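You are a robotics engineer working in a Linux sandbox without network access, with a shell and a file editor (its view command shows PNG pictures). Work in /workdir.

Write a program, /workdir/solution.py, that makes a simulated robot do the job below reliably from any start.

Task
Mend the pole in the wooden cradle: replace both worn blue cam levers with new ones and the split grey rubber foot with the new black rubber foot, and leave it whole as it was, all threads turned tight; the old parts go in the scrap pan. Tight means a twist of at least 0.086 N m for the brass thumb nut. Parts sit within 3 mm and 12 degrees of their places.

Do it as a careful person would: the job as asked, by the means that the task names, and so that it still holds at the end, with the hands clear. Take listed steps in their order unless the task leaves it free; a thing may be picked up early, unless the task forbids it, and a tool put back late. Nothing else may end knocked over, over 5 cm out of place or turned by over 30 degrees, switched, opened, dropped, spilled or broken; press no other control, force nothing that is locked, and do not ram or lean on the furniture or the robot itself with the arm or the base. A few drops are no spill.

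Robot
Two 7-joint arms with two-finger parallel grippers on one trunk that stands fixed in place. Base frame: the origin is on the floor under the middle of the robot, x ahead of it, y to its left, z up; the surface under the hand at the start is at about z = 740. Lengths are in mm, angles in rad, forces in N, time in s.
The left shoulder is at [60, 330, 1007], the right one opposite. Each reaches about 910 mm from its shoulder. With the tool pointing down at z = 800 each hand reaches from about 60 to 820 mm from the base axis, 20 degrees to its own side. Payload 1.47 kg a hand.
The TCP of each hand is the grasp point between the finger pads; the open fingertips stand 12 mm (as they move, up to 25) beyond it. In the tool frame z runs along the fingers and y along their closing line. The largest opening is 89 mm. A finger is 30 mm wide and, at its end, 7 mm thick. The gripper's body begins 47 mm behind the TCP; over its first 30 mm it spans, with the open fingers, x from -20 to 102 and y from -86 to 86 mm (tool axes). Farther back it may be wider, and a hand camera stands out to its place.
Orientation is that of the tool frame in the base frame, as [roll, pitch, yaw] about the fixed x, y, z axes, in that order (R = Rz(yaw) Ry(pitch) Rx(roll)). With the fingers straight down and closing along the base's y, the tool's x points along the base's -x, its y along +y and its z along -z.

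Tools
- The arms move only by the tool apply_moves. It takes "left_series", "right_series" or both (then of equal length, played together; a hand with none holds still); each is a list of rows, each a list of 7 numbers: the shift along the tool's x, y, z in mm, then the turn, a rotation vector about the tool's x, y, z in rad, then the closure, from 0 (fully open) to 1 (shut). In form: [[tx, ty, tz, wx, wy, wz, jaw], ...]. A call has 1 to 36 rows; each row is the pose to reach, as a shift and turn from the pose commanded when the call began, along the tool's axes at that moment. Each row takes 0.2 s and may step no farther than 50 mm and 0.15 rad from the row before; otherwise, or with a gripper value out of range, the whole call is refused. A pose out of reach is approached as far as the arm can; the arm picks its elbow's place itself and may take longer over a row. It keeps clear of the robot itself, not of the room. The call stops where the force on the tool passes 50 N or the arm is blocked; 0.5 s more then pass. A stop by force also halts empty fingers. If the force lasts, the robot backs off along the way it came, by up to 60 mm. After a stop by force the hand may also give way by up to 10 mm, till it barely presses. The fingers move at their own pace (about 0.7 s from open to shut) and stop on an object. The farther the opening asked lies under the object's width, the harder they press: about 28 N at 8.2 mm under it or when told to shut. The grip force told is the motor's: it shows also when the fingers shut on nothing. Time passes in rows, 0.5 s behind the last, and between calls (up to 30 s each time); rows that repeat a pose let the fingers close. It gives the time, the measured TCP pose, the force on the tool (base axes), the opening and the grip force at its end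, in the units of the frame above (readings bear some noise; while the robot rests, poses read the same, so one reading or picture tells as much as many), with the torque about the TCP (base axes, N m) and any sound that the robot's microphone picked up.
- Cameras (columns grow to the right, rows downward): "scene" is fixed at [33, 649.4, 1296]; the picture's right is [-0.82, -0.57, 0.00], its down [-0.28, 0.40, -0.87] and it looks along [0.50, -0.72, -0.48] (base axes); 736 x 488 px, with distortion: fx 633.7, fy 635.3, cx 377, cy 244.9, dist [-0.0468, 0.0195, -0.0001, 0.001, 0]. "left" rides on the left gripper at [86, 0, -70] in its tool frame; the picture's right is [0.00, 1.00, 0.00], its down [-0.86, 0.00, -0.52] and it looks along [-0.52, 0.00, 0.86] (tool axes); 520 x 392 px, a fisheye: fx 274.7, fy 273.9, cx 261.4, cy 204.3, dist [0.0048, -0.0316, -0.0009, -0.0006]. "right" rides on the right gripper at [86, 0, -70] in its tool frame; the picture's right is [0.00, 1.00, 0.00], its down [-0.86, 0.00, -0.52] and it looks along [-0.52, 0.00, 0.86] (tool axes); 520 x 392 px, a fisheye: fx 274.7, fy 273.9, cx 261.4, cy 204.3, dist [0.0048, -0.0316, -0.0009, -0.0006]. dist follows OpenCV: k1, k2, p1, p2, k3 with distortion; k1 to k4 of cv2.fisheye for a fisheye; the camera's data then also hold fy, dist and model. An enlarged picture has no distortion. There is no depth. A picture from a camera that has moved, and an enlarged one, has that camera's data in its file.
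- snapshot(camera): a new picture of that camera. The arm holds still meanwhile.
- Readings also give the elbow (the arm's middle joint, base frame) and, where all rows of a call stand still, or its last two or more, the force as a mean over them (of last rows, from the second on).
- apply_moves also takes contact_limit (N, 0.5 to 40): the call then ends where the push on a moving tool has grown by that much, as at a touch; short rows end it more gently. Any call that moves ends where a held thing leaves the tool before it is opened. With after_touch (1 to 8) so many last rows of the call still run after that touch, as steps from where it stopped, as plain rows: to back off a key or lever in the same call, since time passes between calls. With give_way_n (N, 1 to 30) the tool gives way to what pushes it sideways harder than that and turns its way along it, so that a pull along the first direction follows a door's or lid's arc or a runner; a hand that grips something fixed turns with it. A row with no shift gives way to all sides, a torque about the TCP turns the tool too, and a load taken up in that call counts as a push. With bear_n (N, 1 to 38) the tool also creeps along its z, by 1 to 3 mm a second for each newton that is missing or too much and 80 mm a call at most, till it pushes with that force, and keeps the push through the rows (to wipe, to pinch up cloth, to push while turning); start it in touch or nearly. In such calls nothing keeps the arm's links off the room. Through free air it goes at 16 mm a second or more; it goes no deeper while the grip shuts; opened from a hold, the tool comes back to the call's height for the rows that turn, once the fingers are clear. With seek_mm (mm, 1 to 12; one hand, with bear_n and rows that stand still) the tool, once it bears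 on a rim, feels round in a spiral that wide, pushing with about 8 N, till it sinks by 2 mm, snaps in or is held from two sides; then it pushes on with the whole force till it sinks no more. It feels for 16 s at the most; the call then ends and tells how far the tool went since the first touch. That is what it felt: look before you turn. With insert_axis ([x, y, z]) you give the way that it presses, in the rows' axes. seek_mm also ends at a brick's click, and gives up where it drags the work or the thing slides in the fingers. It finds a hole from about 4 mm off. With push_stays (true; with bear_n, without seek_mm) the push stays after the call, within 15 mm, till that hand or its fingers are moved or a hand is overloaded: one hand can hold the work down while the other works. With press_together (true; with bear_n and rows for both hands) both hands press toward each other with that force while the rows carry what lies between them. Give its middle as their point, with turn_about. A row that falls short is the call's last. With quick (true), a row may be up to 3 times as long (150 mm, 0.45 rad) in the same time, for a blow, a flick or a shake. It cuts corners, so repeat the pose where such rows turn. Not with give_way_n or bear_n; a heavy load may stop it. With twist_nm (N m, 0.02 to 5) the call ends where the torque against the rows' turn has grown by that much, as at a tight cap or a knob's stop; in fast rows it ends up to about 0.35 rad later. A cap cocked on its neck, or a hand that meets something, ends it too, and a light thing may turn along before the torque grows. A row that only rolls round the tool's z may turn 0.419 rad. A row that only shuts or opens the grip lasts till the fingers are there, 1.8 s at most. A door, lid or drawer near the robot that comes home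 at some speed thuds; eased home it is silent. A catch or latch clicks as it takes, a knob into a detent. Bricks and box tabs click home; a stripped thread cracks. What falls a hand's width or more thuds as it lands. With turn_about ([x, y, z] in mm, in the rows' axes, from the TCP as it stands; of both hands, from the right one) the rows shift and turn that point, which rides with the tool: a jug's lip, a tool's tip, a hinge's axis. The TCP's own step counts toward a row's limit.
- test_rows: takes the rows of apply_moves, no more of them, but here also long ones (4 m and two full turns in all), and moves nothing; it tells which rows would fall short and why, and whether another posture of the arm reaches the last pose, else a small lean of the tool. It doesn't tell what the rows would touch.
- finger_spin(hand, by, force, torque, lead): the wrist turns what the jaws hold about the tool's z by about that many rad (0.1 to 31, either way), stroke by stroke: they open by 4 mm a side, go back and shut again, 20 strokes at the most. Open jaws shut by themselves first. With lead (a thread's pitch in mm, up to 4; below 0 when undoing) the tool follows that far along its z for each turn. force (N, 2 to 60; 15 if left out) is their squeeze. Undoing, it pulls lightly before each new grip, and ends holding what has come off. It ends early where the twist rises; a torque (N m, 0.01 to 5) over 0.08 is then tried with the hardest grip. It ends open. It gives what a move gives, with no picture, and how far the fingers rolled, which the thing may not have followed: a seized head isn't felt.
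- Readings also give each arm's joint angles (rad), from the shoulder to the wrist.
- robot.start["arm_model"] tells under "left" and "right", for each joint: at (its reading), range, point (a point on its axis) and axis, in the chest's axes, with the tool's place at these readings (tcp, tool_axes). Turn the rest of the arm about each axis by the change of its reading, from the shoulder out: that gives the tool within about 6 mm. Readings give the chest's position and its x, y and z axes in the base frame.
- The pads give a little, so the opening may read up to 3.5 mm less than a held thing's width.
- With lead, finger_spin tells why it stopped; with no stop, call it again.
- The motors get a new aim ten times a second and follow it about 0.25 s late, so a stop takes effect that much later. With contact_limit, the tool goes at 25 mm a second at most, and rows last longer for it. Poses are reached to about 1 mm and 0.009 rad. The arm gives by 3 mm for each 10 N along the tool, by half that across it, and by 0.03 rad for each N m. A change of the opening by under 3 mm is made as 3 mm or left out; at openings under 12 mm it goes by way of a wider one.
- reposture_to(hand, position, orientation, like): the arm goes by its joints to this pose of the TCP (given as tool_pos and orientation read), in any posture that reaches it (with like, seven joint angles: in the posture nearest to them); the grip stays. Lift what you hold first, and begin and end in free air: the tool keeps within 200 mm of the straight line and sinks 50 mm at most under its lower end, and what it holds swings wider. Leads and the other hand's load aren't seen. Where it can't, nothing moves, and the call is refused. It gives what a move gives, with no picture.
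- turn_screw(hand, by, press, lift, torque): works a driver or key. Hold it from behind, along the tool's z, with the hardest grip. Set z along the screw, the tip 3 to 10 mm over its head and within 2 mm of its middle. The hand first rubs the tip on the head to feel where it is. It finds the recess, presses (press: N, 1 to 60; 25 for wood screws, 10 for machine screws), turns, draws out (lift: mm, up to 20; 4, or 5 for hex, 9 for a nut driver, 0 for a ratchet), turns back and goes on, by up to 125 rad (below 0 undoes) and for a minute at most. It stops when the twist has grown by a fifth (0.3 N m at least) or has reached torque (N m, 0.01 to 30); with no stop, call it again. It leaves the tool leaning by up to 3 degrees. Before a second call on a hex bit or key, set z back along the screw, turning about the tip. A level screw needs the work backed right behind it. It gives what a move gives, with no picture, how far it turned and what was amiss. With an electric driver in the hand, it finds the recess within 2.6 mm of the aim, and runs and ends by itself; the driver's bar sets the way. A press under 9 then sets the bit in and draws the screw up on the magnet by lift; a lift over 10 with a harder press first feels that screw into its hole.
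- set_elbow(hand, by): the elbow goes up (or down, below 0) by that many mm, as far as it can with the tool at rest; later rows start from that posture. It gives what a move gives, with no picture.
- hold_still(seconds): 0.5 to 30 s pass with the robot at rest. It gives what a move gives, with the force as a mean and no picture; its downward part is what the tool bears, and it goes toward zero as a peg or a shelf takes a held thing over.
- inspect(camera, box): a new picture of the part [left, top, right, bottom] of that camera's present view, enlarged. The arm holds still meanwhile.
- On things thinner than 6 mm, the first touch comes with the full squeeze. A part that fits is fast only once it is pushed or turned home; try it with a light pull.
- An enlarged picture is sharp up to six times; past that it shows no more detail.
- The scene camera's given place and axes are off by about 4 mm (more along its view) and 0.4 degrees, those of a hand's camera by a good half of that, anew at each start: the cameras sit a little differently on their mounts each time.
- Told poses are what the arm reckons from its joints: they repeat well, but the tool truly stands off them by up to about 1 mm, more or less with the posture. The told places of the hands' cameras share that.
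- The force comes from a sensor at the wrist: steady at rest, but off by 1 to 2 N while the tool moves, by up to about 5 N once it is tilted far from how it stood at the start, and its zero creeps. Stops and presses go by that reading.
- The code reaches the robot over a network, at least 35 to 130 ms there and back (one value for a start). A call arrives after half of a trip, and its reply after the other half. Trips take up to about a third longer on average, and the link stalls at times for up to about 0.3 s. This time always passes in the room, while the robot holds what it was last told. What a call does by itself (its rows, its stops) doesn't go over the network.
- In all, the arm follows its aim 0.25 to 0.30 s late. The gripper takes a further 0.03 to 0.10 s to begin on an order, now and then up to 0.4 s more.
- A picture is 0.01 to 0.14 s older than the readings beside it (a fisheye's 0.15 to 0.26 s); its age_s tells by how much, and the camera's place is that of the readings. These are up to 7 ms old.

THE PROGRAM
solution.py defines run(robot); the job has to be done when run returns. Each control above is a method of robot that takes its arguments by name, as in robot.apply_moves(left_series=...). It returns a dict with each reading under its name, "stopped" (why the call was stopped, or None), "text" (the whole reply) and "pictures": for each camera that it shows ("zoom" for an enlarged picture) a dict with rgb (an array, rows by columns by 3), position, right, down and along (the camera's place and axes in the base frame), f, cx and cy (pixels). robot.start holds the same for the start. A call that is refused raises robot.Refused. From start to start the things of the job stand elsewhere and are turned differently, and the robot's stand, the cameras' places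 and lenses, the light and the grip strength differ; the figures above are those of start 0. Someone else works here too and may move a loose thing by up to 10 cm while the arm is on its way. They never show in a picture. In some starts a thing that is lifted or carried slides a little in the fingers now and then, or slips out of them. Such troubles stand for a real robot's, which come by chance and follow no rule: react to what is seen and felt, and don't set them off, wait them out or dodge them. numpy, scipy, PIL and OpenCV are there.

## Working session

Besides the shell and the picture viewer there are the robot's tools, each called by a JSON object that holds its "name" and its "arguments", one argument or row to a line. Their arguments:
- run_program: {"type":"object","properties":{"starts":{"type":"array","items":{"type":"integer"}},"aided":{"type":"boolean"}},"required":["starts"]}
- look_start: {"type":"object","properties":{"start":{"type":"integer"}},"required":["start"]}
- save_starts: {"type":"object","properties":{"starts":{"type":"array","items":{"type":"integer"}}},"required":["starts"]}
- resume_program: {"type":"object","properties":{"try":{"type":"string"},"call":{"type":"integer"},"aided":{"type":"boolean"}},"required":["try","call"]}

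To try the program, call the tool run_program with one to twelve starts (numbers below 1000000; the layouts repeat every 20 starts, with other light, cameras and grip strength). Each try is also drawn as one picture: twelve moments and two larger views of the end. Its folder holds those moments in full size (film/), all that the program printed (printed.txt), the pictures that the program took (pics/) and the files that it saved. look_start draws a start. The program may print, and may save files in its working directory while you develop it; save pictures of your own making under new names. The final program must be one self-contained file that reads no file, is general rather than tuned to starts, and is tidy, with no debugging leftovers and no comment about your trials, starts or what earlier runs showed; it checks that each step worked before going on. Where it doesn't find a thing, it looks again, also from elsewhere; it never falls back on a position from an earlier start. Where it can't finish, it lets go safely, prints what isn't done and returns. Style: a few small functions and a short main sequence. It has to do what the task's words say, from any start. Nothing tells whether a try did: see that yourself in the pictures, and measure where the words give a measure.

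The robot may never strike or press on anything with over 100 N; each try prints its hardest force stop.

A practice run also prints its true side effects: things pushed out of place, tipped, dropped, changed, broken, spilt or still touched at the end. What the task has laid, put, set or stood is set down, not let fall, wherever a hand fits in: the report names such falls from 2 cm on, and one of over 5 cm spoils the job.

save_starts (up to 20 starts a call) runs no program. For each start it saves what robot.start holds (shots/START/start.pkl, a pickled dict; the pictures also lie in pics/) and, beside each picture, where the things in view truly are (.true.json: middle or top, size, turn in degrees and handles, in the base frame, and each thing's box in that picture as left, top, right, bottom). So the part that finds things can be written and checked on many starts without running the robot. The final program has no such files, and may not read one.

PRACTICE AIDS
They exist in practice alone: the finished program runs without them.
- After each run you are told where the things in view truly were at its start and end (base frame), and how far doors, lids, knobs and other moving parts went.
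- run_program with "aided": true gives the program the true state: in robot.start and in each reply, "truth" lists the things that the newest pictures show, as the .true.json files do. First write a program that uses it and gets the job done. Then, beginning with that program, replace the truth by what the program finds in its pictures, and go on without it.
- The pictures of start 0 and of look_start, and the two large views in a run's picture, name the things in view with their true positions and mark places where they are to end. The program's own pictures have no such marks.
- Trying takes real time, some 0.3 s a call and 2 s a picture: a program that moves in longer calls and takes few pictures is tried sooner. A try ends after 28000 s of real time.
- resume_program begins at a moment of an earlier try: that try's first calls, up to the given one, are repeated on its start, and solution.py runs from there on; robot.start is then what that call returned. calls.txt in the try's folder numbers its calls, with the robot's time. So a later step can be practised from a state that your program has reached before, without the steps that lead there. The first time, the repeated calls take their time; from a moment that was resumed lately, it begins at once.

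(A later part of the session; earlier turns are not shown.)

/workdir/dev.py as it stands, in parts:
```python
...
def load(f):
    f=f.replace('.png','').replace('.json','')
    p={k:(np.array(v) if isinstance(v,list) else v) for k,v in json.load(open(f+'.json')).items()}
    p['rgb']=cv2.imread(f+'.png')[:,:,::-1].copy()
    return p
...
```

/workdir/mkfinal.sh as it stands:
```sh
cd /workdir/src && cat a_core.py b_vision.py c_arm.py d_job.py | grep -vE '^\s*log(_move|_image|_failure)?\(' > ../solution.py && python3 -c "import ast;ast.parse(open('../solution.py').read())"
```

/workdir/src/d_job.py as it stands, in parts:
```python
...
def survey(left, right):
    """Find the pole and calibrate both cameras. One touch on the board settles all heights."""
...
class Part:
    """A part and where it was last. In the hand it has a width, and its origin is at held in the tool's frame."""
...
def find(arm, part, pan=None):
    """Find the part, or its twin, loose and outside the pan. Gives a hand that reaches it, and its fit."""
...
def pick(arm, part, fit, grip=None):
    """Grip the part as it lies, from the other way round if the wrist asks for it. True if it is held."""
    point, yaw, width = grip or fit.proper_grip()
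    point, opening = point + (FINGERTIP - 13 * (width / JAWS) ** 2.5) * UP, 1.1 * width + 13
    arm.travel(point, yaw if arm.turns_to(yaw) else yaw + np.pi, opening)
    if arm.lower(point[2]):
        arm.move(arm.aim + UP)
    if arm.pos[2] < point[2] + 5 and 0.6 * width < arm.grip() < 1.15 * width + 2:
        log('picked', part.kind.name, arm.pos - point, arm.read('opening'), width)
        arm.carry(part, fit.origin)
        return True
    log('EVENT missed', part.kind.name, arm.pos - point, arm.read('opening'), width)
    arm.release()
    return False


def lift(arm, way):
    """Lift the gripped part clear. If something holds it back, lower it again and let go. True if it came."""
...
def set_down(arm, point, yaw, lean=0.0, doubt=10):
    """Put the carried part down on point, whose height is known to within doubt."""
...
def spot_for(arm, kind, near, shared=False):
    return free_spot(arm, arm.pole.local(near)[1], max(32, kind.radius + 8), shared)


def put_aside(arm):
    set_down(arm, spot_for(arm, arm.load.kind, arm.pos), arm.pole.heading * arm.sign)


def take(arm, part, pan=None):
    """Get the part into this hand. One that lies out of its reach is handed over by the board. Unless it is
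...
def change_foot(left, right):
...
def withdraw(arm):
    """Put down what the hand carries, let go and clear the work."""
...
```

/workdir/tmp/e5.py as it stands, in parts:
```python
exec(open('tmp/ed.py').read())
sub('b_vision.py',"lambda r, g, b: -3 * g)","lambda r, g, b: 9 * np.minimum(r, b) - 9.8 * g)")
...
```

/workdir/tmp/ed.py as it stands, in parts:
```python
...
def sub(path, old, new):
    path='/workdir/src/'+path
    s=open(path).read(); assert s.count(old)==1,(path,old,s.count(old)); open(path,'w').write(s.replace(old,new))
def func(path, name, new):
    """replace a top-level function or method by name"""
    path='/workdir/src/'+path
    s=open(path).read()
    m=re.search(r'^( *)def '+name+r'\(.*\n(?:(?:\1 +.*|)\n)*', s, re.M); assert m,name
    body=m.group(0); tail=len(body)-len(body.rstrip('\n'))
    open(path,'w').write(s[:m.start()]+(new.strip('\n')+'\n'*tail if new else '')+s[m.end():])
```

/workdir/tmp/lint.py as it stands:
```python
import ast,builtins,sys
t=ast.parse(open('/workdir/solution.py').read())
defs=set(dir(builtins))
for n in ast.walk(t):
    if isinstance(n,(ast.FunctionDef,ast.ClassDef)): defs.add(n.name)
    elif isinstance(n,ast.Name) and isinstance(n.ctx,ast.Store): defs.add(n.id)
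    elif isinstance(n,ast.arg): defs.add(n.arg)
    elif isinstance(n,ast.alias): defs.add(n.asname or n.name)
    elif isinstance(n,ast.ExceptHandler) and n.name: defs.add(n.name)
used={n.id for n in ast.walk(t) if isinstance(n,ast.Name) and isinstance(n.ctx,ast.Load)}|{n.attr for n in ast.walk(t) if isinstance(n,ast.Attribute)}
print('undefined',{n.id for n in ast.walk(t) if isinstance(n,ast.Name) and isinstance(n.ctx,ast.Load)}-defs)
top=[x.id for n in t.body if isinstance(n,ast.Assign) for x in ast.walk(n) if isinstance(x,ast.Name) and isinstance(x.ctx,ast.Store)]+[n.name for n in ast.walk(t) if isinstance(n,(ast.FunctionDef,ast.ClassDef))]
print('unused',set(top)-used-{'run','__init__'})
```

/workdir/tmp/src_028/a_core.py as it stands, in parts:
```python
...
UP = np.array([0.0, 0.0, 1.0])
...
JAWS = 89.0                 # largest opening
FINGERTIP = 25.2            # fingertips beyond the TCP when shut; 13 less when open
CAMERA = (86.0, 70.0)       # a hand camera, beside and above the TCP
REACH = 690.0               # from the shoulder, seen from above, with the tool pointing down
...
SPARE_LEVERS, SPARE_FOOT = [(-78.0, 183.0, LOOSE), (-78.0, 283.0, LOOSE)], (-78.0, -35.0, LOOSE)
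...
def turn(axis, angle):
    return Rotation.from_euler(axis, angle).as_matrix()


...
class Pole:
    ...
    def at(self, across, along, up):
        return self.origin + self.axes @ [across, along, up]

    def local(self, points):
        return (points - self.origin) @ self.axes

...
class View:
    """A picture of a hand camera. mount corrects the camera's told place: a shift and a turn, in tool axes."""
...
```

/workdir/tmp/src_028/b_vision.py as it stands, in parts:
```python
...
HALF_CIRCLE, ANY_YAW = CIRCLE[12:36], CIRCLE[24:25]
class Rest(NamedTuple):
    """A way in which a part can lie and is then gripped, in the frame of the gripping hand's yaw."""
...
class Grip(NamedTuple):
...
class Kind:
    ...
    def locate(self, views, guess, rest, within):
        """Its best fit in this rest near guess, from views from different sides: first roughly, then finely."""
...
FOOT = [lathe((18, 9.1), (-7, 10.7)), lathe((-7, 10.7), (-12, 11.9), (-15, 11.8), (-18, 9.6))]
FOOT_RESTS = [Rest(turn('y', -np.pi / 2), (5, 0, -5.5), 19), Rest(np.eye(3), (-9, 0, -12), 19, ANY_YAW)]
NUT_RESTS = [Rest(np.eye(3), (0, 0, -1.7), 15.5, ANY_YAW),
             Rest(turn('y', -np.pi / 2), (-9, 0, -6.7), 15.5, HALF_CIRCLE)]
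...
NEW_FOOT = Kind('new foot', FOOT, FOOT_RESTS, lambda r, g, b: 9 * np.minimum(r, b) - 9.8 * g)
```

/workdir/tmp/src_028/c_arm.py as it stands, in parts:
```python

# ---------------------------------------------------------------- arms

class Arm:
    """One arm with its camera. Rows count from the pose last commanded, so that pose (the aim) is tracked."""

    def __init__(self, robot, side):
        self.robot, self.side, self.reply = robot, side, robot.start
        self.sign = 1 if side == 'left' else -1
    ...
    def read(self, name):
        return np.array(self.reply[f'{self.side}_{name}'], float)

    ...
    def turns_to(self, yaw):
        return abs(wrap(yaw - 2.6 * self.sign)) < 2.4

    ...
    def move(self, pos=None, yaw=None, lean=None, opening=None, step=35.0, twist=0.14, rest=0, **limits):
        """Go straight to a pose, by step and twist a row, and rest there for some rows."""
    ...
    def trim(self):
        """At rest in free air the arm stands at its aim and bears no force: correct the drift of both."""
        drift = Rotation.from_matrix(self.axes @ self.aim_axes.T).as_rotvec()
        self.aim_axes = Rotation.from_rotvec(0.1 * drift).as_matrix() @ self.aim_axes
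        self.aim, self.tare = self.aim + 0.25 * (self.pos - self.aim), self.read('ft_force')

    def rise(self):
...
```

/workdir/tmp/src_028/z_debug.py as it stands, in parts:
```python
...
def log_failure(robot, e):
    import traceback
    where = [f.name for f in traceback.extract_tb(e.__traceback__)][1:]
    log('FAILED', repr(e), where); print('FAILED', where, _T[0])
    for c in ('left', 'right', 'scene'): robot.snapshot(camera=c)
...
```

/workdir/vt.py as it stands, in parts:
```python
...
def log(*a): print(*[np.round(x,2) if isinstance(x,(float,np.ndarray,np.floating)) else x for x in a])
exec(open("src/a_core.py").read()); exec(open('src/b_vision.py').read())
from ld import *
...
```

```bash
cd /workdir && python3 - <<'EOF'
exec(open('tmp/ed.py').read())
sub('a_core.py','''FINGERTIP = 25.2            # fingertips beyond the TCP when shut; 13 less when open
''','''FINGERTIP = 25.2            # fingertips beyond the TCP when shut
''')
sub('b_vision.py','''FOOT_RESTS = [Rest(turn('y', -np.pi / 2), (5, 0, -5.5), 19), Rest(np.eye(3), (-9, 0, -12), 19, ANY_YAW)]
''','''FOOT_RESTS = [Rest(turn('y', -np.pi / 2), (5, 0, -5.5), 19),                        # lying,
              Rest(np.eye(3), (-9, 0, -12), 19, ANY_YAW),                           # on its sole,
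              Rest(turn('x', np.pi), (-9, 0, -12), 19, ANY_YAW)]                    # on its mouth
''')
sub('c_arm.py','''# ---------------------------------------------------------------- arms
''','''# ---------------------------------------------------------------- arms

def retraction(opening):
    """How far the fingertips draw back as they open."""
    return 13 * (opening / JAWS) ** 2.5

''')
sub('c_arm.py','''        self.aim, self.tare = self.aim + 0.25 * (self.pos - self.aim), self.read('ft_force')
''','''        miss = self.pos - self.aim
        self.aim, self.tare = self.aim + miss * (1 if np.linalg.norm(miss) > 2.5 else 0.25), self.read('ft_force')
''')
sub('d_job.py','''point + (FINGERTIP - 13 * (width / JAWS) ** 2.5) * UP''','''point + (FINGERTIP - retraction(width)) * UP''')
sub('d_job.py','''        arm.move(arm.aim + UP)
''','''        arm.move(arm.aim + (1 + retraction(opening)) * UP)
''')
EOF
python3 - <<'EOF'
exec(open('/workdir/vt.py').read())
import json, re, glob
vs=[]
for i in (1081,1083,1085):
    pic=json.load(open(f'runs/028_start107/pics/{i}_zoom.json')); pic['rgb']=cv2.imread(f'runs/028_start107/pics/{i}_zoom.png')[:,:,::-1]
    vs.append(View(pic,np.eye(3),np.zeros(6)))
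for r in FOOT_RESTS:
    f=NEW_FOOT.locate(vs,np.array([428,-70,762.]),r,20); print(round(f.score,2),f.origin,f.yaw)
vs=[]
for i in (1033,1035,1037):
    pic=json.load(open(f'runs/028_start107/pics/{i}_zoom.json')); pic['rgb']=cv2.imread(f'runs/028_start107/pics/{i}_zoom.png')[:,:,::-1]
    vs.append(View(pic,np.eye(3),np.zeros(6)))
for r in FOOT_RESTS:
    f=NEW_FOOT.locate(vs,np.array([408,60,762.]),r,20); print(round(f.score,2),f.origin,f.yaw)
# how far does the arm stand from its aim after a free move with rest?
E=[]
for p in glob.glob('runs/029_start11[0234]/log.txt')+glob.glob('runs/025*/log.txt'):
    for l in open(p):
        m=re.search(r'~[lr] \[(.*?)\] e \[(.*?)\] y .* F \[(.*?)\]',l)
        if m and float(m[1].split()[2])>860: E.append((np.linalg.norm([float(v) for v in m[2].split()]),p,l[:100]))
e=np.array([x[0] for x in E]); print(len(e),np.percentile(e,[50,90,99,99.9]),(e>2.5).sum())
for x in [x for x in E if x[0]>2.5][:14]: print(x[1][5:17],x[2].strip())
EOF
```

```text
0.24 [430.25 -76.99 771.76] 2.1652947962927698
0.44 [428.89 -72.23 775.5 ] 3.0515926535897933
0.73 [428.54 -72.05 773.27] 3.231592653589793
0.74 [406.39  60.36 767.48] 4.71238898038469
0.23 [404.69  49.22 757.5 ] 3.201592653589793
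0.29 [405.47  48.34 754.3 ] 3.1115926535897933
2196 [0.54 1.03 2.16 3.84] 7
029_start114 1306.2   ~l [296.3 448.0 1006.5] e [-3.7 -1.9 -0.5] y 1.57 F [0.0 0.8 -0.4] op 25.6 18   J -0.1 -0.8
025_start62/ 457.6   ~r [340.7 -402.2 991.8] e [0.3 1.0 3.3] y -1.98 F [0.3 -0.2 0.9] op 45.2 20   J 0.2 -0.7 -0
025_start62/ 459.3   ~r [300.7 -448.8 1010.7] e [0.6 1.2 3.7] y -1.57 F [0.0 -0.2 0.3] op 45.2 5   J 0.2 -0.9 -0
025_start62/ 545.1   ~l [584.6 118.1 862.9] e [-1.6 -0.6 -2.0] y 1.57 F [0.4 0.8 0.5] op 88.8 16   J 0.6 0.4 -0.
025_start62/ 560.1   ~l [528.9 -52.1 941.8] e [-2.1 -0.5 -2.1] y 0.30 F [0.6 1.1 0.6] op 88.8 9   J 0.7 0.5 -0.0
025_start53/ 1195.3   ~l [297.4 448.7 1007.4] e [-2.6 -1.3 0.4] y 1.57 F [0.2 0.1 -0.2] op 25.6 14   J 0.9 -1.4 -
025_start57/ 888.4   ~l [472.9 442.0 918.1] e [-10.3 -3.1 -26.1] y 0.30 F [0.4 -0.3 0.6] op 88.9 5   J 2.8 0.1 -
```

```bash
cd /workdir && python3 - <<'EOF'
exec(open('tmp/ed.py').read())
func('c_arm.py','trim','''
    def trim(self):
        """At rest in free air the arm stands at its aim and bears no force: correct the drift of both."""
        def far_off():
            return np.linalg.norm(self.pos - self.aim) > 2.5

        if far_off():
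            self.move(rest=3)
        drift = Rotation.from_matrix(self.axes @ self.aim_axes.T).as_rotvec()
        self.aim_axes = Rotation.from_rotvec(0.1 * drift).as_matrix() @ self.aim_axes
        self.aim = self.pos if far_off() else self.aim + 0.25 * (self.pos - self.aim)
        self.tare = self.read('ft_force')
''')
EOF
cat > src/t_mouth.py <<'EOF'


# practice only: stand the new foot on its mouth, then change the foot
def _practise(left, right):
    survey(left, right)
    new = Part(NEW_FOOT, right.pole.at(*SPARE_FOOT))
    for k in range(4):
        with suppress(Slipped):
            take(right, new); put_aside(right)
            hand, fit = find(right, new)
            spot = spot_for(right, NEW_FOOT, right.pole.at(-70, -110, 0))
            grip = Grip(fit.origin + turn('z', fit.yaw) @ [8, 0, -5.5], fit.yaw + np.pi, 19)
            if not right.turns_to(grip.yaw):
                log('TRIAL no turn'); continue
            if pick(right, new, fit, grip) and lift(right, 14):
                set_down(right, spot, right.pole.heading + np.pi / 2, lean=1.42)
            hand, fit = find(right, new)
            log('TRIAL rest', [r is fit.rest for r in FOOT_RESTS])
            if fit.rest is FOOT_RESTS[2]: break
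    global SPARE_FOOT_
    globals()['SPARE_FOOT'] = tuple(right.pole.local(new.place))
    change_foot(left, right)
    log('TRIAL done')
    for arm in (right, left): withdraw(arm)

def run(robot):
    left, right = Arm(robot, 'left'), Arm(robot, 'right')
    left.other, right.other = right, left
    try: _practise(left, right)
    except (Trouble, robot.Refused) as e: log_failure(robot, e)
    finally: pickle.dump(_VIEWS, open('views.pkl', 'wb'))
EOF
sed -i '/global SPARE_FOOT_/d' src/t_mouth.py
python3 - <<'EOF'
s=open('/workdir/src/t_mouth.py').read()
s=s.replace("take(right, new); put_aside(right)","take(right, new); set_down(right, spot_for(right, NEW_FOOT, right.pole.at(-70, -110, 0)), right.pole.heading - np.pi + 0.7)")
open('/workdir/src/t_mouth.py','w').write(s)
EOF
sh mk.sh t_mouth.py; python3 tmp/lint.py
```

```text
undefined set()
unused set()
```

{"name": "run_program", "arguments": {
  "starts": [107,101,103],
  "aided": true
}}

```text
start 107: the program ran to its end; ended at 373 s after 197 calls; force stops 0; side effects: none; picture: runs/032_start107/film.png
truly, at the start (base frame, mm): white cam lever middle [410.0, 378.0, 770.0], turned -90.0 degrees; white cam lever middle [410.0, 278.0, 770.0], turned -90.0 degrees; brass thumb nut middle [486.0, 170.0, 805.0], turned -90.0 degrees; brass thumb nut middle [486.0, 95.0, 805.0], turned -90.0 degrees; black rubber foot middle [408.0, 60.0, 767.0], turned -90.0 degrees; worn blue cam lever middle [488.0, 188.0, 799.0], turned -90.0 degrees; worn blue cam lever middle [488.0, 113.0, 799.0], turned -90.0 degrees; split grey rubber foot middle [508.0, -34.0, 787.0], turned 180.0 degrees; scrap pan middle [344.0, -126.0, 771.0], turned 95.0 degrees; teal hire pole middle [500.0,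 285.0, 793.0], turned -90.0 degrees; pole service board middle [458.0, 190.0, 769.0], turned -90.0 degrees; pole leaflet middle [711.0, 237.0, 873.0], turned -99.0 degrees
truly, at the end (base frame, mm): white cam lever middle [410.0, 378.0, 770.0], turned -90.0 degrees; white cam lever middle [410.0, 278.0, 770.0], turned -90.0 degrees; brass thumb nut middle [486.0, 169.0, 805.0], turned -90.0 degrees; brass thumb nut middle [486.0, 94.0, 805.0], turned -90.0 degrees; black rubber foot middle [508.0, -35.0, 787.0], turned -180.0 degrees; worn blue cam lever middle [488.0, 187.0, 799.0], turned -90.0 degrees; worn blue cam lever middle [488.0, 112.0, 799.0], turned -90.0 degrees; split grey rubber foot middle [307.0, -108.0, 758.0], turned 149.0 degrees; scrap pan middle [346.0, -129.0, 772.0], turned 97.0 degrees; teal hire pole middle [500.0, 284.0, 793.0], turned -90.0 degrees; green hiking shorts middle [529.0, -492.0, 773.0], its own corners (two of the hem, then the upper outer ends) [[481.0, -482.0, 741.0], [487.0, -599.0, 741.0], [596.0, -614.0, 745.0], [622.0, -465.0, 743.0]], the middle of its top edge [551.0, -569.0, 741.0], 19% lying open; pole service board middle [458.0, 190.0, 769.0], turned -90.0 degrees

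start 101: the program ran to its end; ended at 376 s after 207 calls; force stops 0; side effects: none; picture: runs/032_start101/film.png
truly, at the start (base frame, mm): white cam lever middle [560.0, 428.0, 770.0], turned -90.0 degrees; white cam lever middle [560.0, 328.0, 770.0], turned -90.0 degrees; brass thumb nut middle [636.0, 220.0, 805.0], turned -90.0 degrees; brass thumb nut middle [636.0, 145.0, 805.0], turned -90.0 degrees; black rubber foot middle [558.0, 110.0, 767.0], turned -90.0 degrees; worn blue cam lever middle [638.0, 238.0, 799.0], turned -90.0 degrees; worn blue cam lever middle [638.0, 163.0, 799.0], turned -90.0 degrees; split grey rubber foot middle [658.0, 16.0, 787.0], turned 180.0 degrees; scrap pan middle [611.0, -141.0, 773.0], turned 7.0 degrees; pole service board middle [608.0, 240.0, 769.0], turned -90.0 degrees; teal hire pole middle [650.0, 335.0, 793.0], turned -90.0 degrees; pole leaflet middle [834.0, 326.0, 873.0], turned -88.0 degrees
truly, at the end (base frame, mm): white cam lever middle [560.0, 429.0, 770.0], turned -90.0 degrees; white cam lever middle [560.0, 329.0, 770.0], turned -90.0 degrees; brass thumb nut middle [636.0, 219.0, 805.0], turned -90.0 degrees; brass thumb nut middle [636.0, 144.0, 805.0], turned -90.0 degrees; black rubber foot middle [658.0, 15.0, 787.0], turned 0.0 degrees; worn blue cam lever middle [638.0, 237.0, 799.0], turned -90.0 degrees; worn blue cam lever middle [638.0, 162.0, 799.0], turned -90.0 degrees; split grey rubber foot middle [635.0, -138.0, 769.0], turned 161.0 degrees; scrap pan middle [614.0, -141.0, 773.0], turned 7.0 degrees; teal hire pole middle [651.0, 334.0, 793.0], turned -90.0 degrees; green hiking shorts middle [679.0, -442.0, 773.0], its own corners (two of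 the hem, then the upper outer ends) [[631.0, -432.0, 741.0], [637.0, -549.0, 741.0], [746.0, -564.0, 745.0], [772.0, -415.0, 743.0]], the middle of its top edge [701.0, -519.0, 741.0], 19% lying open

start 103: the program ran to its end; ended at 359 s after 195 calls; force stops 0; side effects: none; picture: runs/032_start103/film.png
truly, at the start (base frame, mm): white cam lever middle [460.0, 228.0, 770.0], turned -90.0 degrees; white cam lever middle [460.0, 128.0, 770.0], turned -90.0 degrees; brass thumb nut middle [536.0, 20.0, 805.0], turned -90.0 degrees; brass thumb nut middle [536.0, -55.0, 805.0], turned -90.0 degrees; black rubber foot middle [458.0, -90.0, 767.0], turned -90.0 degrees; worn blue cam lever middle [538.0, 38.0, 799.0], turned -90.0 degrees; worn blue cam lever middle [538.0, -37.0, 799.0], turned -90.0 degrees; split grey rubber foot middle [558.0, -184.0, 787.0], turned 180.0 degrees; scrap pan middle [469.0, -354.0, 773.0], turned 8.0 degrees; teal hire pole middle [550.0, 135.0, 793.0], turned -90.0 degrees; pole service board middle [508.0, 40.0, 769.0], turned -90.0 degrees
truly, at the end (base frame, mm): white cam lever middle [460.0, 228.0, 770.0], turned -90.0 degrees; white cam lever middle [460.0, 128.0, 770.0], turned -90.0 degrees; brass thumb nut middle [536.0, 20.0, 805.0], turned -90.0 degrees; brass thumb nut middle [536.0, -55.0, 805.0], turned -90.0 degrees; black rubber foot middle [558.0, -184.0, 787.0], turned 0.0 degrees; worn blue cam lever middle [538.0, 38.0, 799.0], turned -90.0 degrees; worn blue cam lever middle [538.0, -37.0, 799.0], turned -90.0 degrees; split grey rubber foot middle [497.0, -353.0, 769.0], turned 162.0 degrees; scrap pan middle [474.0, -354.0, 773.0], turned 8.0 degrees; green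 hiking shorts middle [579.0, -642.0, 773.0], its own corners (two of the hem, then the upper outer ends) [[532.0, -632.0, 741.0], [537.0, -749.0, 741.0], [646.0, -764.0, 745.0], [672.0, -615.0, 743.0]], the middle of its top edge [601.0, -719.0, 741.0], 19% lying open; teal hire pole middle [550.0, 135.0, 793.0], turned -90.0 degrees
```

```bash
cd /workdir && for d in runs/032_start*; do echo == $d; grep -v '~' $d/log.txt | grep -E "TRIAL|EVENT|FAILED|seen new foot|foot \[|set down" | cut -c1-110; done
```

```text
== runs/032_start101
  63.4 v12 examine new foot [7.6 2.3 2.7] [-78.0 -35.0 -48.0]
  63.4 v12 seen new foot 0.76 rest 0 [-78.6 -35.2 -44.2] yaw -3.14
  75.4 v12 picked new foot [-0.2 -0.3 0.2] [16.8] 19
  90.8 v13 set down [0.0 0.4 3.5]
 100.2 v16 examine new foot [7.4 2.6 3.5] [-70.0 -110.0 -48.0]
 100.2 v16 seen new foot 0.74 rest 0 [-68.5 -106.9 -46.1] yaw -2.42
 123.9 v17 picked new foot [0.2 -0.1 -0.1] [16.3] 19
 139.6 v17 set down [0.3 -0.3 11.0]
 151.4 v20 examine new foot [2.7 4.0 7.0] [-99.9 -144.1 -48.0]
 151.4 v20 seen new foot 0.70 rest 2 [-102.1 -143.8 -38.1] yaw 1.57
 151.4 v20 TRIAL rest [False, False, True]
 164.2 v24 examine old foot [6.2] [22.0 -129.0 -24.0]
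 203.6 v24 EVENT right [661.5 -7.3 804.6] pop None False
 230.2 v24 set down [0.3 -0.2 6.4]
 243.1 v28 examine new foot [2.7 4.0 7.1] [-102.1 -143.8 -48.0]
 243.1 v28 seen new foot 0.71 rest 2 [-102.2 -143.7 -37.7] yaw 1.66
 264.2 v29 picked new foot [0.0 0.1 0.0] [16.3] 19
 278.0 v29 set down [0.3 -0.2 7.9]
 289.4 v32 examine new foot [7.3 0.0 0.0] [-50.0 -143.6 -48.0]
 289.4 v32 seen new foot 0.73 rest 0 [-53.8 -143.1 -45.3] yaw 1.57
 304.0 v32 picked new foot [0.8 0.2 0.0] [16.3] 19
 343.7 v32 EVENT right [659.2 13.3 805.0] snap None False
 352.7 v32 foot [-0.2 -0.7 0.5] True
 369.1 v35 examine new foot [6.8] [22.0 -129.0 -24.0]
 369.1 v35 seen new foot 0.68 rest 0 [21.6 -130.2 -23.4] yaw -3.14
 369.1 v35 TRIAL done
== runs/032_start103
  62.8 v12 examine new foot [7.7 2.3 2.7] [-78.0 -35.0 -48.0]
  62.8 v12 seen new foot 0.77 rest 0 [-78.4 -34.9 -44.6] yaw 3.14
  75.0 v12 picked new foot [-0.1 0.9 -0.0] [17.7] 19
  90.4 v13 set down [-0.0 0.0 3.1]
  99.9 v16 examine new foot [7.7 2.6 3.5] [-70.0 -110.0 -48.0]
  99.9 v16 seen new foot 0.77 rest 0 [-69.0 -106.0 -46.0] yaw -2.43
 123.4 v17 picked new foot [-0.3 -0.0 0.2] [17.1] 19
 138.3 v17 set down [-0.1 0.1 10.8]
 150.4 v20 examine new foot [3.1 4.1 7.3] [-98.1 -147.9 -48.0]
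 150.4 v20 seen new foot 0.73 rest 2 [-99.4 -147.9 -38.5] yaw 1.48
 150.4 v20 TRIAL rest [False, False, True]
 163.3 v24 examine old foot [6.3] [22.0 -129.0 -24.0]
 196.8 v24 EVENT right [558.8 -203.7 804.0] pop None False
 223.6 v24 set down [0.2 0.1 5.3]
 236.6 v28 examine new foot [3.0 4.0 7.2] [-99.4 -147.9 -48.0]
 236.6 v28 seen new foot 0.72 rest 2 [-99.3 -147.9 -38.5] yaw 1.54
 258.1 v29 picked new foot [0.4 0.1 -0.4] [16.7] 19
 271.8 v29 set down [-0.0 -0.0 7.7]
 283.2 v32 examine new foot [7.6 0.0 0.0] [-48.0 -148.0 -48.0]
 283.2 v32 seen new foot 0.76 rest 0 [-52.4 -147.9 -45.8] yaw 1.54
 297.6 v32 picked new foot [0.6 -0.4 0.4] [17.1] 19
 332.0 v32 EVENT right [559.0 -186.9 805.3] snap None False
 336.0 v32 foot [-0.4 0.5 -0.7] True
 352.3 v35 examine new foot [7.1] [22.0 -129.0 -24.0]
 352.3 v35 seen new foot 0.71 rest 0 [20.7 -129.5 -24.1] yaw 3.14
 352.3 v35 TRIAL done
== runs/032_start107
  67.3 v12 examine new foot [7.4 2.2 2.7] [-78.0 -35.0 -48.0]
  67.3 v12 seen new foot 0.74 rest 0 [-78.1 -35.1 -44.5] yaw -3.14
  79.9 v12 picked new foot [0.4 -0.0 0.6] [17.3] 19
  95.8 v13 set down [0.8 -0.3 3.0]
 105.7 v16 examine new foot [7.6 2.3 3.1] [-70.0 -110.0 -48.0]
 105.7 v16 seen new foot 0.76 rest 0 [-76.1 -113.5 -46.4] yaw -2.45
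 130.2 v17 picked new foot [0.4 -0.3 0.1] [16.8] 19
 144.7 v17 set down [-0.3 1.0 12.7]
 156.8 v20 examine new foot [2.3 4.2 6.7] [-42.1 -81.9 -48.0]
 156.8 v20 seen new foot 0.67 rest 2 [-44.8 -81.2 -38.7] yaw 1.60
 156.8 v20 TRIAL rest [False, False, True]
 170.1 v24 examine old foot [6.5] [22.0 -129.0 -24.0]
 202.4 v24 EVENT right [507.9 -51.2 804.6] pop None False
 227.4 v24 set down [0.6 -0.4 26.1]
 241.1 v28 examine new foot [2.4 4.1 6.8] [-44.8 -81.2 -48.0]
 241.1 v28 seen new foot 0.68 rest 2 [-44.6 -81.0 -38.4] yaw 1.66
 263.1 v29 picked new foot [-0.1 0.5 -0.3] [16.8] 19
 277.3 v29 set down [0.0 0.7 7.2]
 289.2 v32 examine new foot [7.5 0.0 2.6] [-90.0 -87.1 -48.0]
 289.2 v32 seen new foot 0.75 rest 0 [-95.9 -86.1 -45.5] yaw 1.60
 304.2 v32 picked new foot [0.4 0.3 -0.3] [16.8] 19
 342.3 v32 EVENT right [508.7 -38.1 804.9] snap None False
 348.7 v32 foot [1.2 -0.5 1.8] True
 365.3 v35 examine new foot [6.8] [22.0 -129.0 -24.0]
 365.3 v35 seen new foot 0.68 rest 0 [21.7 -130.0 -23.7] yaw -3.14
 365.3 v35 TRIAL done
```

View /workdir/runs/029_start111/film.png

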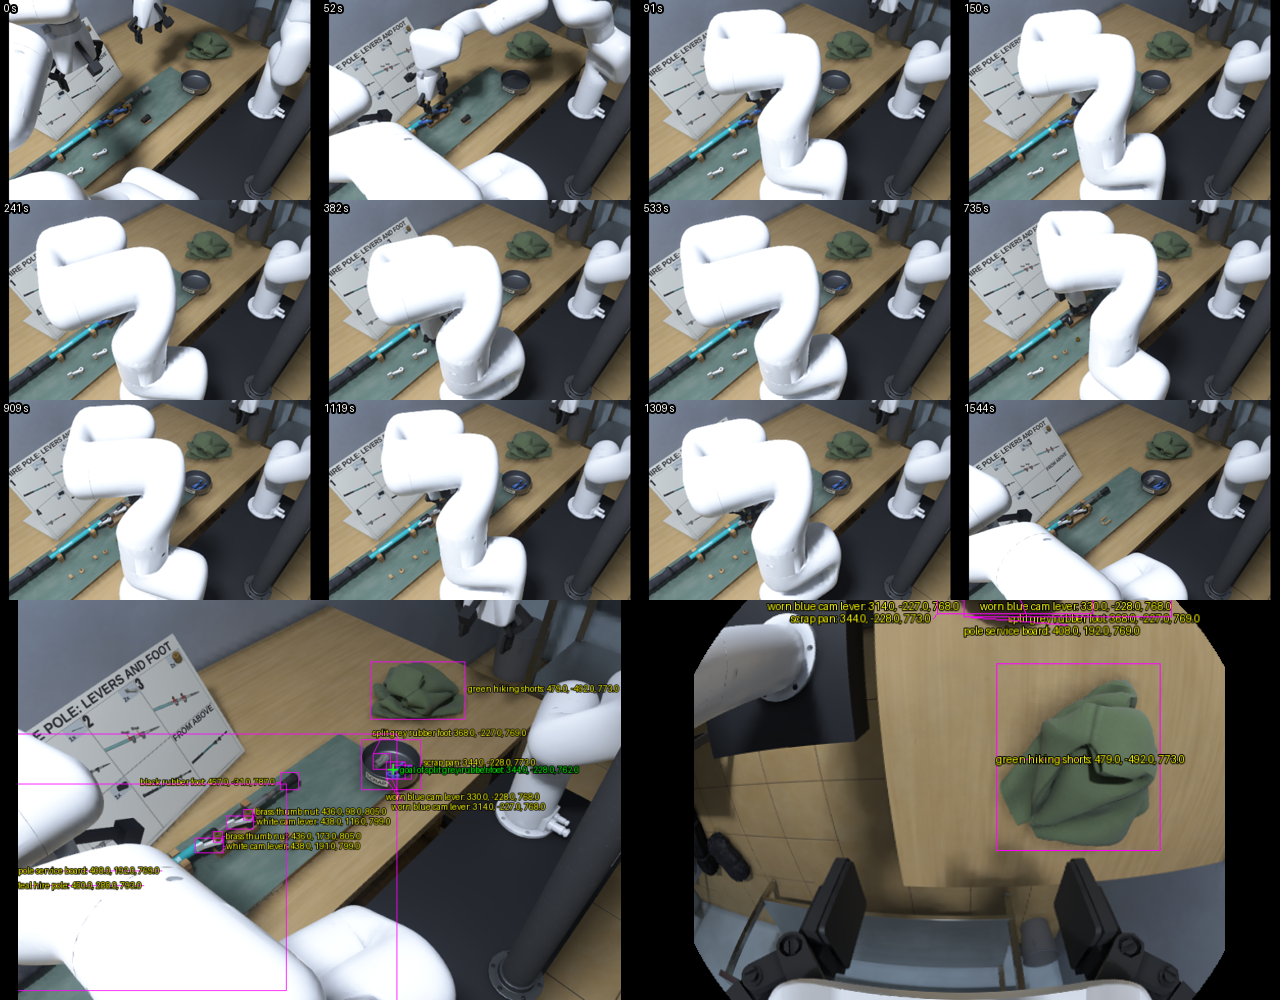

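```bash
cd /workdir && grep -E "strain|eased|foot \[" runs/029_start111/log.txt | cut -c1-90; grep -E "seen old foot|measured 1.5|seen new foot" runs/029_start111/log.txt | cut -c1-100
```

```text
1391.8 v129 examine old foot [6.4] [22.0 -129.0 -24.0]
1420.0 v129 strain [2.2 3.5 0.0] [-0.5 -2.5 0.1] 0.60 False
1421.0 v129 strain [1.3 6.1 0.2] [-0.4 -4.9 0.2] 1.90 False
1422.1 v129 strain [2.1 9.0 0.3] [-0.6 -6.0 0.2] 2.70 False
1423.1 v129 strain [1.4 13.9 0.1] [-0.5 -6.3 0.0] 2.90 False
1425.1 v129 strain [1.1 17.2 -1.5] [-0.7 -14.4 0.2] 2.80 False
1427.1 v129 strain [0.0 0.0 -0.4] [-0.7 0.8 0.9] 17.90 False
1428.1 v129 strain [0.0 0.2 -0.1] [-0.3 -0.2 0.2] 20.80 False
1429.2 v129 strain [-0.1 0.3 0.1] [-0.7 0.4 0.3] 23.60 False
1430.2 v129 strain [0.2 0.1 -0.2] [-1.4 0.5 1.8] 26.40 False
1431.2 v129 strain [-0.2 0.2 0.4] [-1.2 0.5 1.8] 29.30 False
1432.2 v129 strain [-0.1 0.3 -0.2] [-0.8 0.2 0.1] 32.90 False
1433.3 v129 strain [0.1 0.0 -0.4] [-0.8 0.3 0.1] 35.40 False
1434.3 v129 strain [0.0 -0.1 -0.2] [-0.4 -0.1 0.2] 38.50 False
1434.3 v129 eased [0.0 -0.1 -0.2] [-0.4 -0.1 0.2]
1465.5 v133 examine new foot [7.2 2.2] [-78.0 -35.0 -48.0]
1479.3 v133 picked new foot [-0.0 -0.3 1.2] [17.1] 19
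1504.7 v133 strain [0.3 0.1 -0.1] [-1.2 0.7 1.5] 2.50 False
1505.7 v133 strain [-0.2 0.2 -0.1] [-0.4 0.3 0.4] 5.30 False
1506.7 v133 strain [0.9 0.0 -0.2] [0.3 0.8 0.1] 8.20 False
1507.7 v133 strain [0.5 -3.8 0.2] [-0.2 2.7 0.2] 10.10 False
1508.8 v133 strain [-0.5 -7.0 1.9] [0.2 2.8 0.2] 10.30 False
1509.8 v133 strain [0.7 -10.7 1.5] [0.1 3.1 0.1] 10.40 False
1511.9 v133 strain [0.3 -14.6 1.4] [0.4 11.4 0.7] 10.60 False
1512.9 v133 strain [-0.8 -19.0 3.0] [0.5 12.0 0.6] 11.00 False
1513.9 v133 strain [-1.5 -22.3 3.3] [0.9 12.0 0.2] 12.10 True
1520.0 v133 eased [0.5 -2.4 -1.3] [-0.1 0.7 0.3]
1520.0 v133 foot [1.1 2.0 1.6] True
1536.3 v136 examine new foot [7.0] [22.0 -129.0 -24.0]
 671.7 v62 measured 1.50 [-0.4 1.4 -2.3]
 755.4 v72 measured 1.50 [0.1 76.2 -1.6]
 843.6 v82 measured 1.50 [0.1 1.2 -2.1]
1156.6 v112 measured 1.50 [0.0 76.4 -2.4]
1391.8 v129 seen old foot 0.64 rest 0 [20.9 -127.3 -24.2] yaw 3.14
1465.5 v133 seen new foot 0.72 rest 0 [-78.5 -33.2 -44.5] yaw 3.14
1536.3 v136 seen new foot 0.70 rest 0 [21.6 -125.7 -24.0] yaw 3.14
```

```bash
cd /workdir && sh mkfinal.sh && python3 tmp/lint.py && awk 'length>120' solution.py; grep -nE "\blog|print|open\(|pickle|truth|TRIAL" solution.py; rm -rf tmp/src_033; cp -r src tmp/src_033; cp solution.py tmp/solution_033.py; diff tmp/solution_028.py solution.py
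```

```text
undefined set()
unused set()
163:        self.level = np.log(cv2.GaussianBlur(rgb, (0, 0), 1.0) + 12)
1155:        print(f'Not done: {", ".join(name for name, _ in to_do)} ({trouble}).')
19c19
< FINGERTIP = 25.2            # fingertips beyond the TCP when shut; 13 less when open
---
> FINGERTIP = 25.2            # fingertips beyond the TCP when shut
350c350,352
< FOOT_RESTS = [Rest(turn('y', -np.pi / 2), (5, 0, -5.5), 19), Rest(np.eye(3), (-9, 0, -12), 19, ANY_YAW)]
---
> FOOT_RESTS = [Rest(turn('y', -np.pi / 2), (5, 0, -5.5), 19),                        # lying,
>               Rest(np.eye(3), (-9, 0, -12), 19, ANY_YAW),                           # on its sole,
>               Rest(turn('x', np.pi), (-9, 0, -12), 19, ANY_YAW)]                    # on its mouth
363a366,370
> def retraction(opening):
>     """How far the fingertips draw back as they open."""
>     return 13 * (opening / JAWS) ** 2.5
> 
> 
443a451,455
>         def far_off():
>             return np.linalg.norm(self.pos - self.aim) > 2.5
> 
>         if far_off():
>             self.move(rest=3)
446c458,459
<         self.aim, self.tare = self.aim + 0.25 * (self.pos - self.aim), self.read('ft_force')
---
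>         self.aim = self.pos if far_off() else self.aim + 0.25 * (self.pos - self.aim)
>         self.tare = self.read('ft_force')
727c740
<     point, opening = point + (FINGERTIP - 13 * (width / JAWS) ** 2.5) * UP, 1.1 * width + 13
---
>     point, opening = point + (FINGERTIP - retraction(width)) * UP, 1.1 * width + 13
730c743
<         arm.move(arm.aim + UP)
---
>         arm.move(arm.aim + (1 + retraction(opening)) * UP)
```

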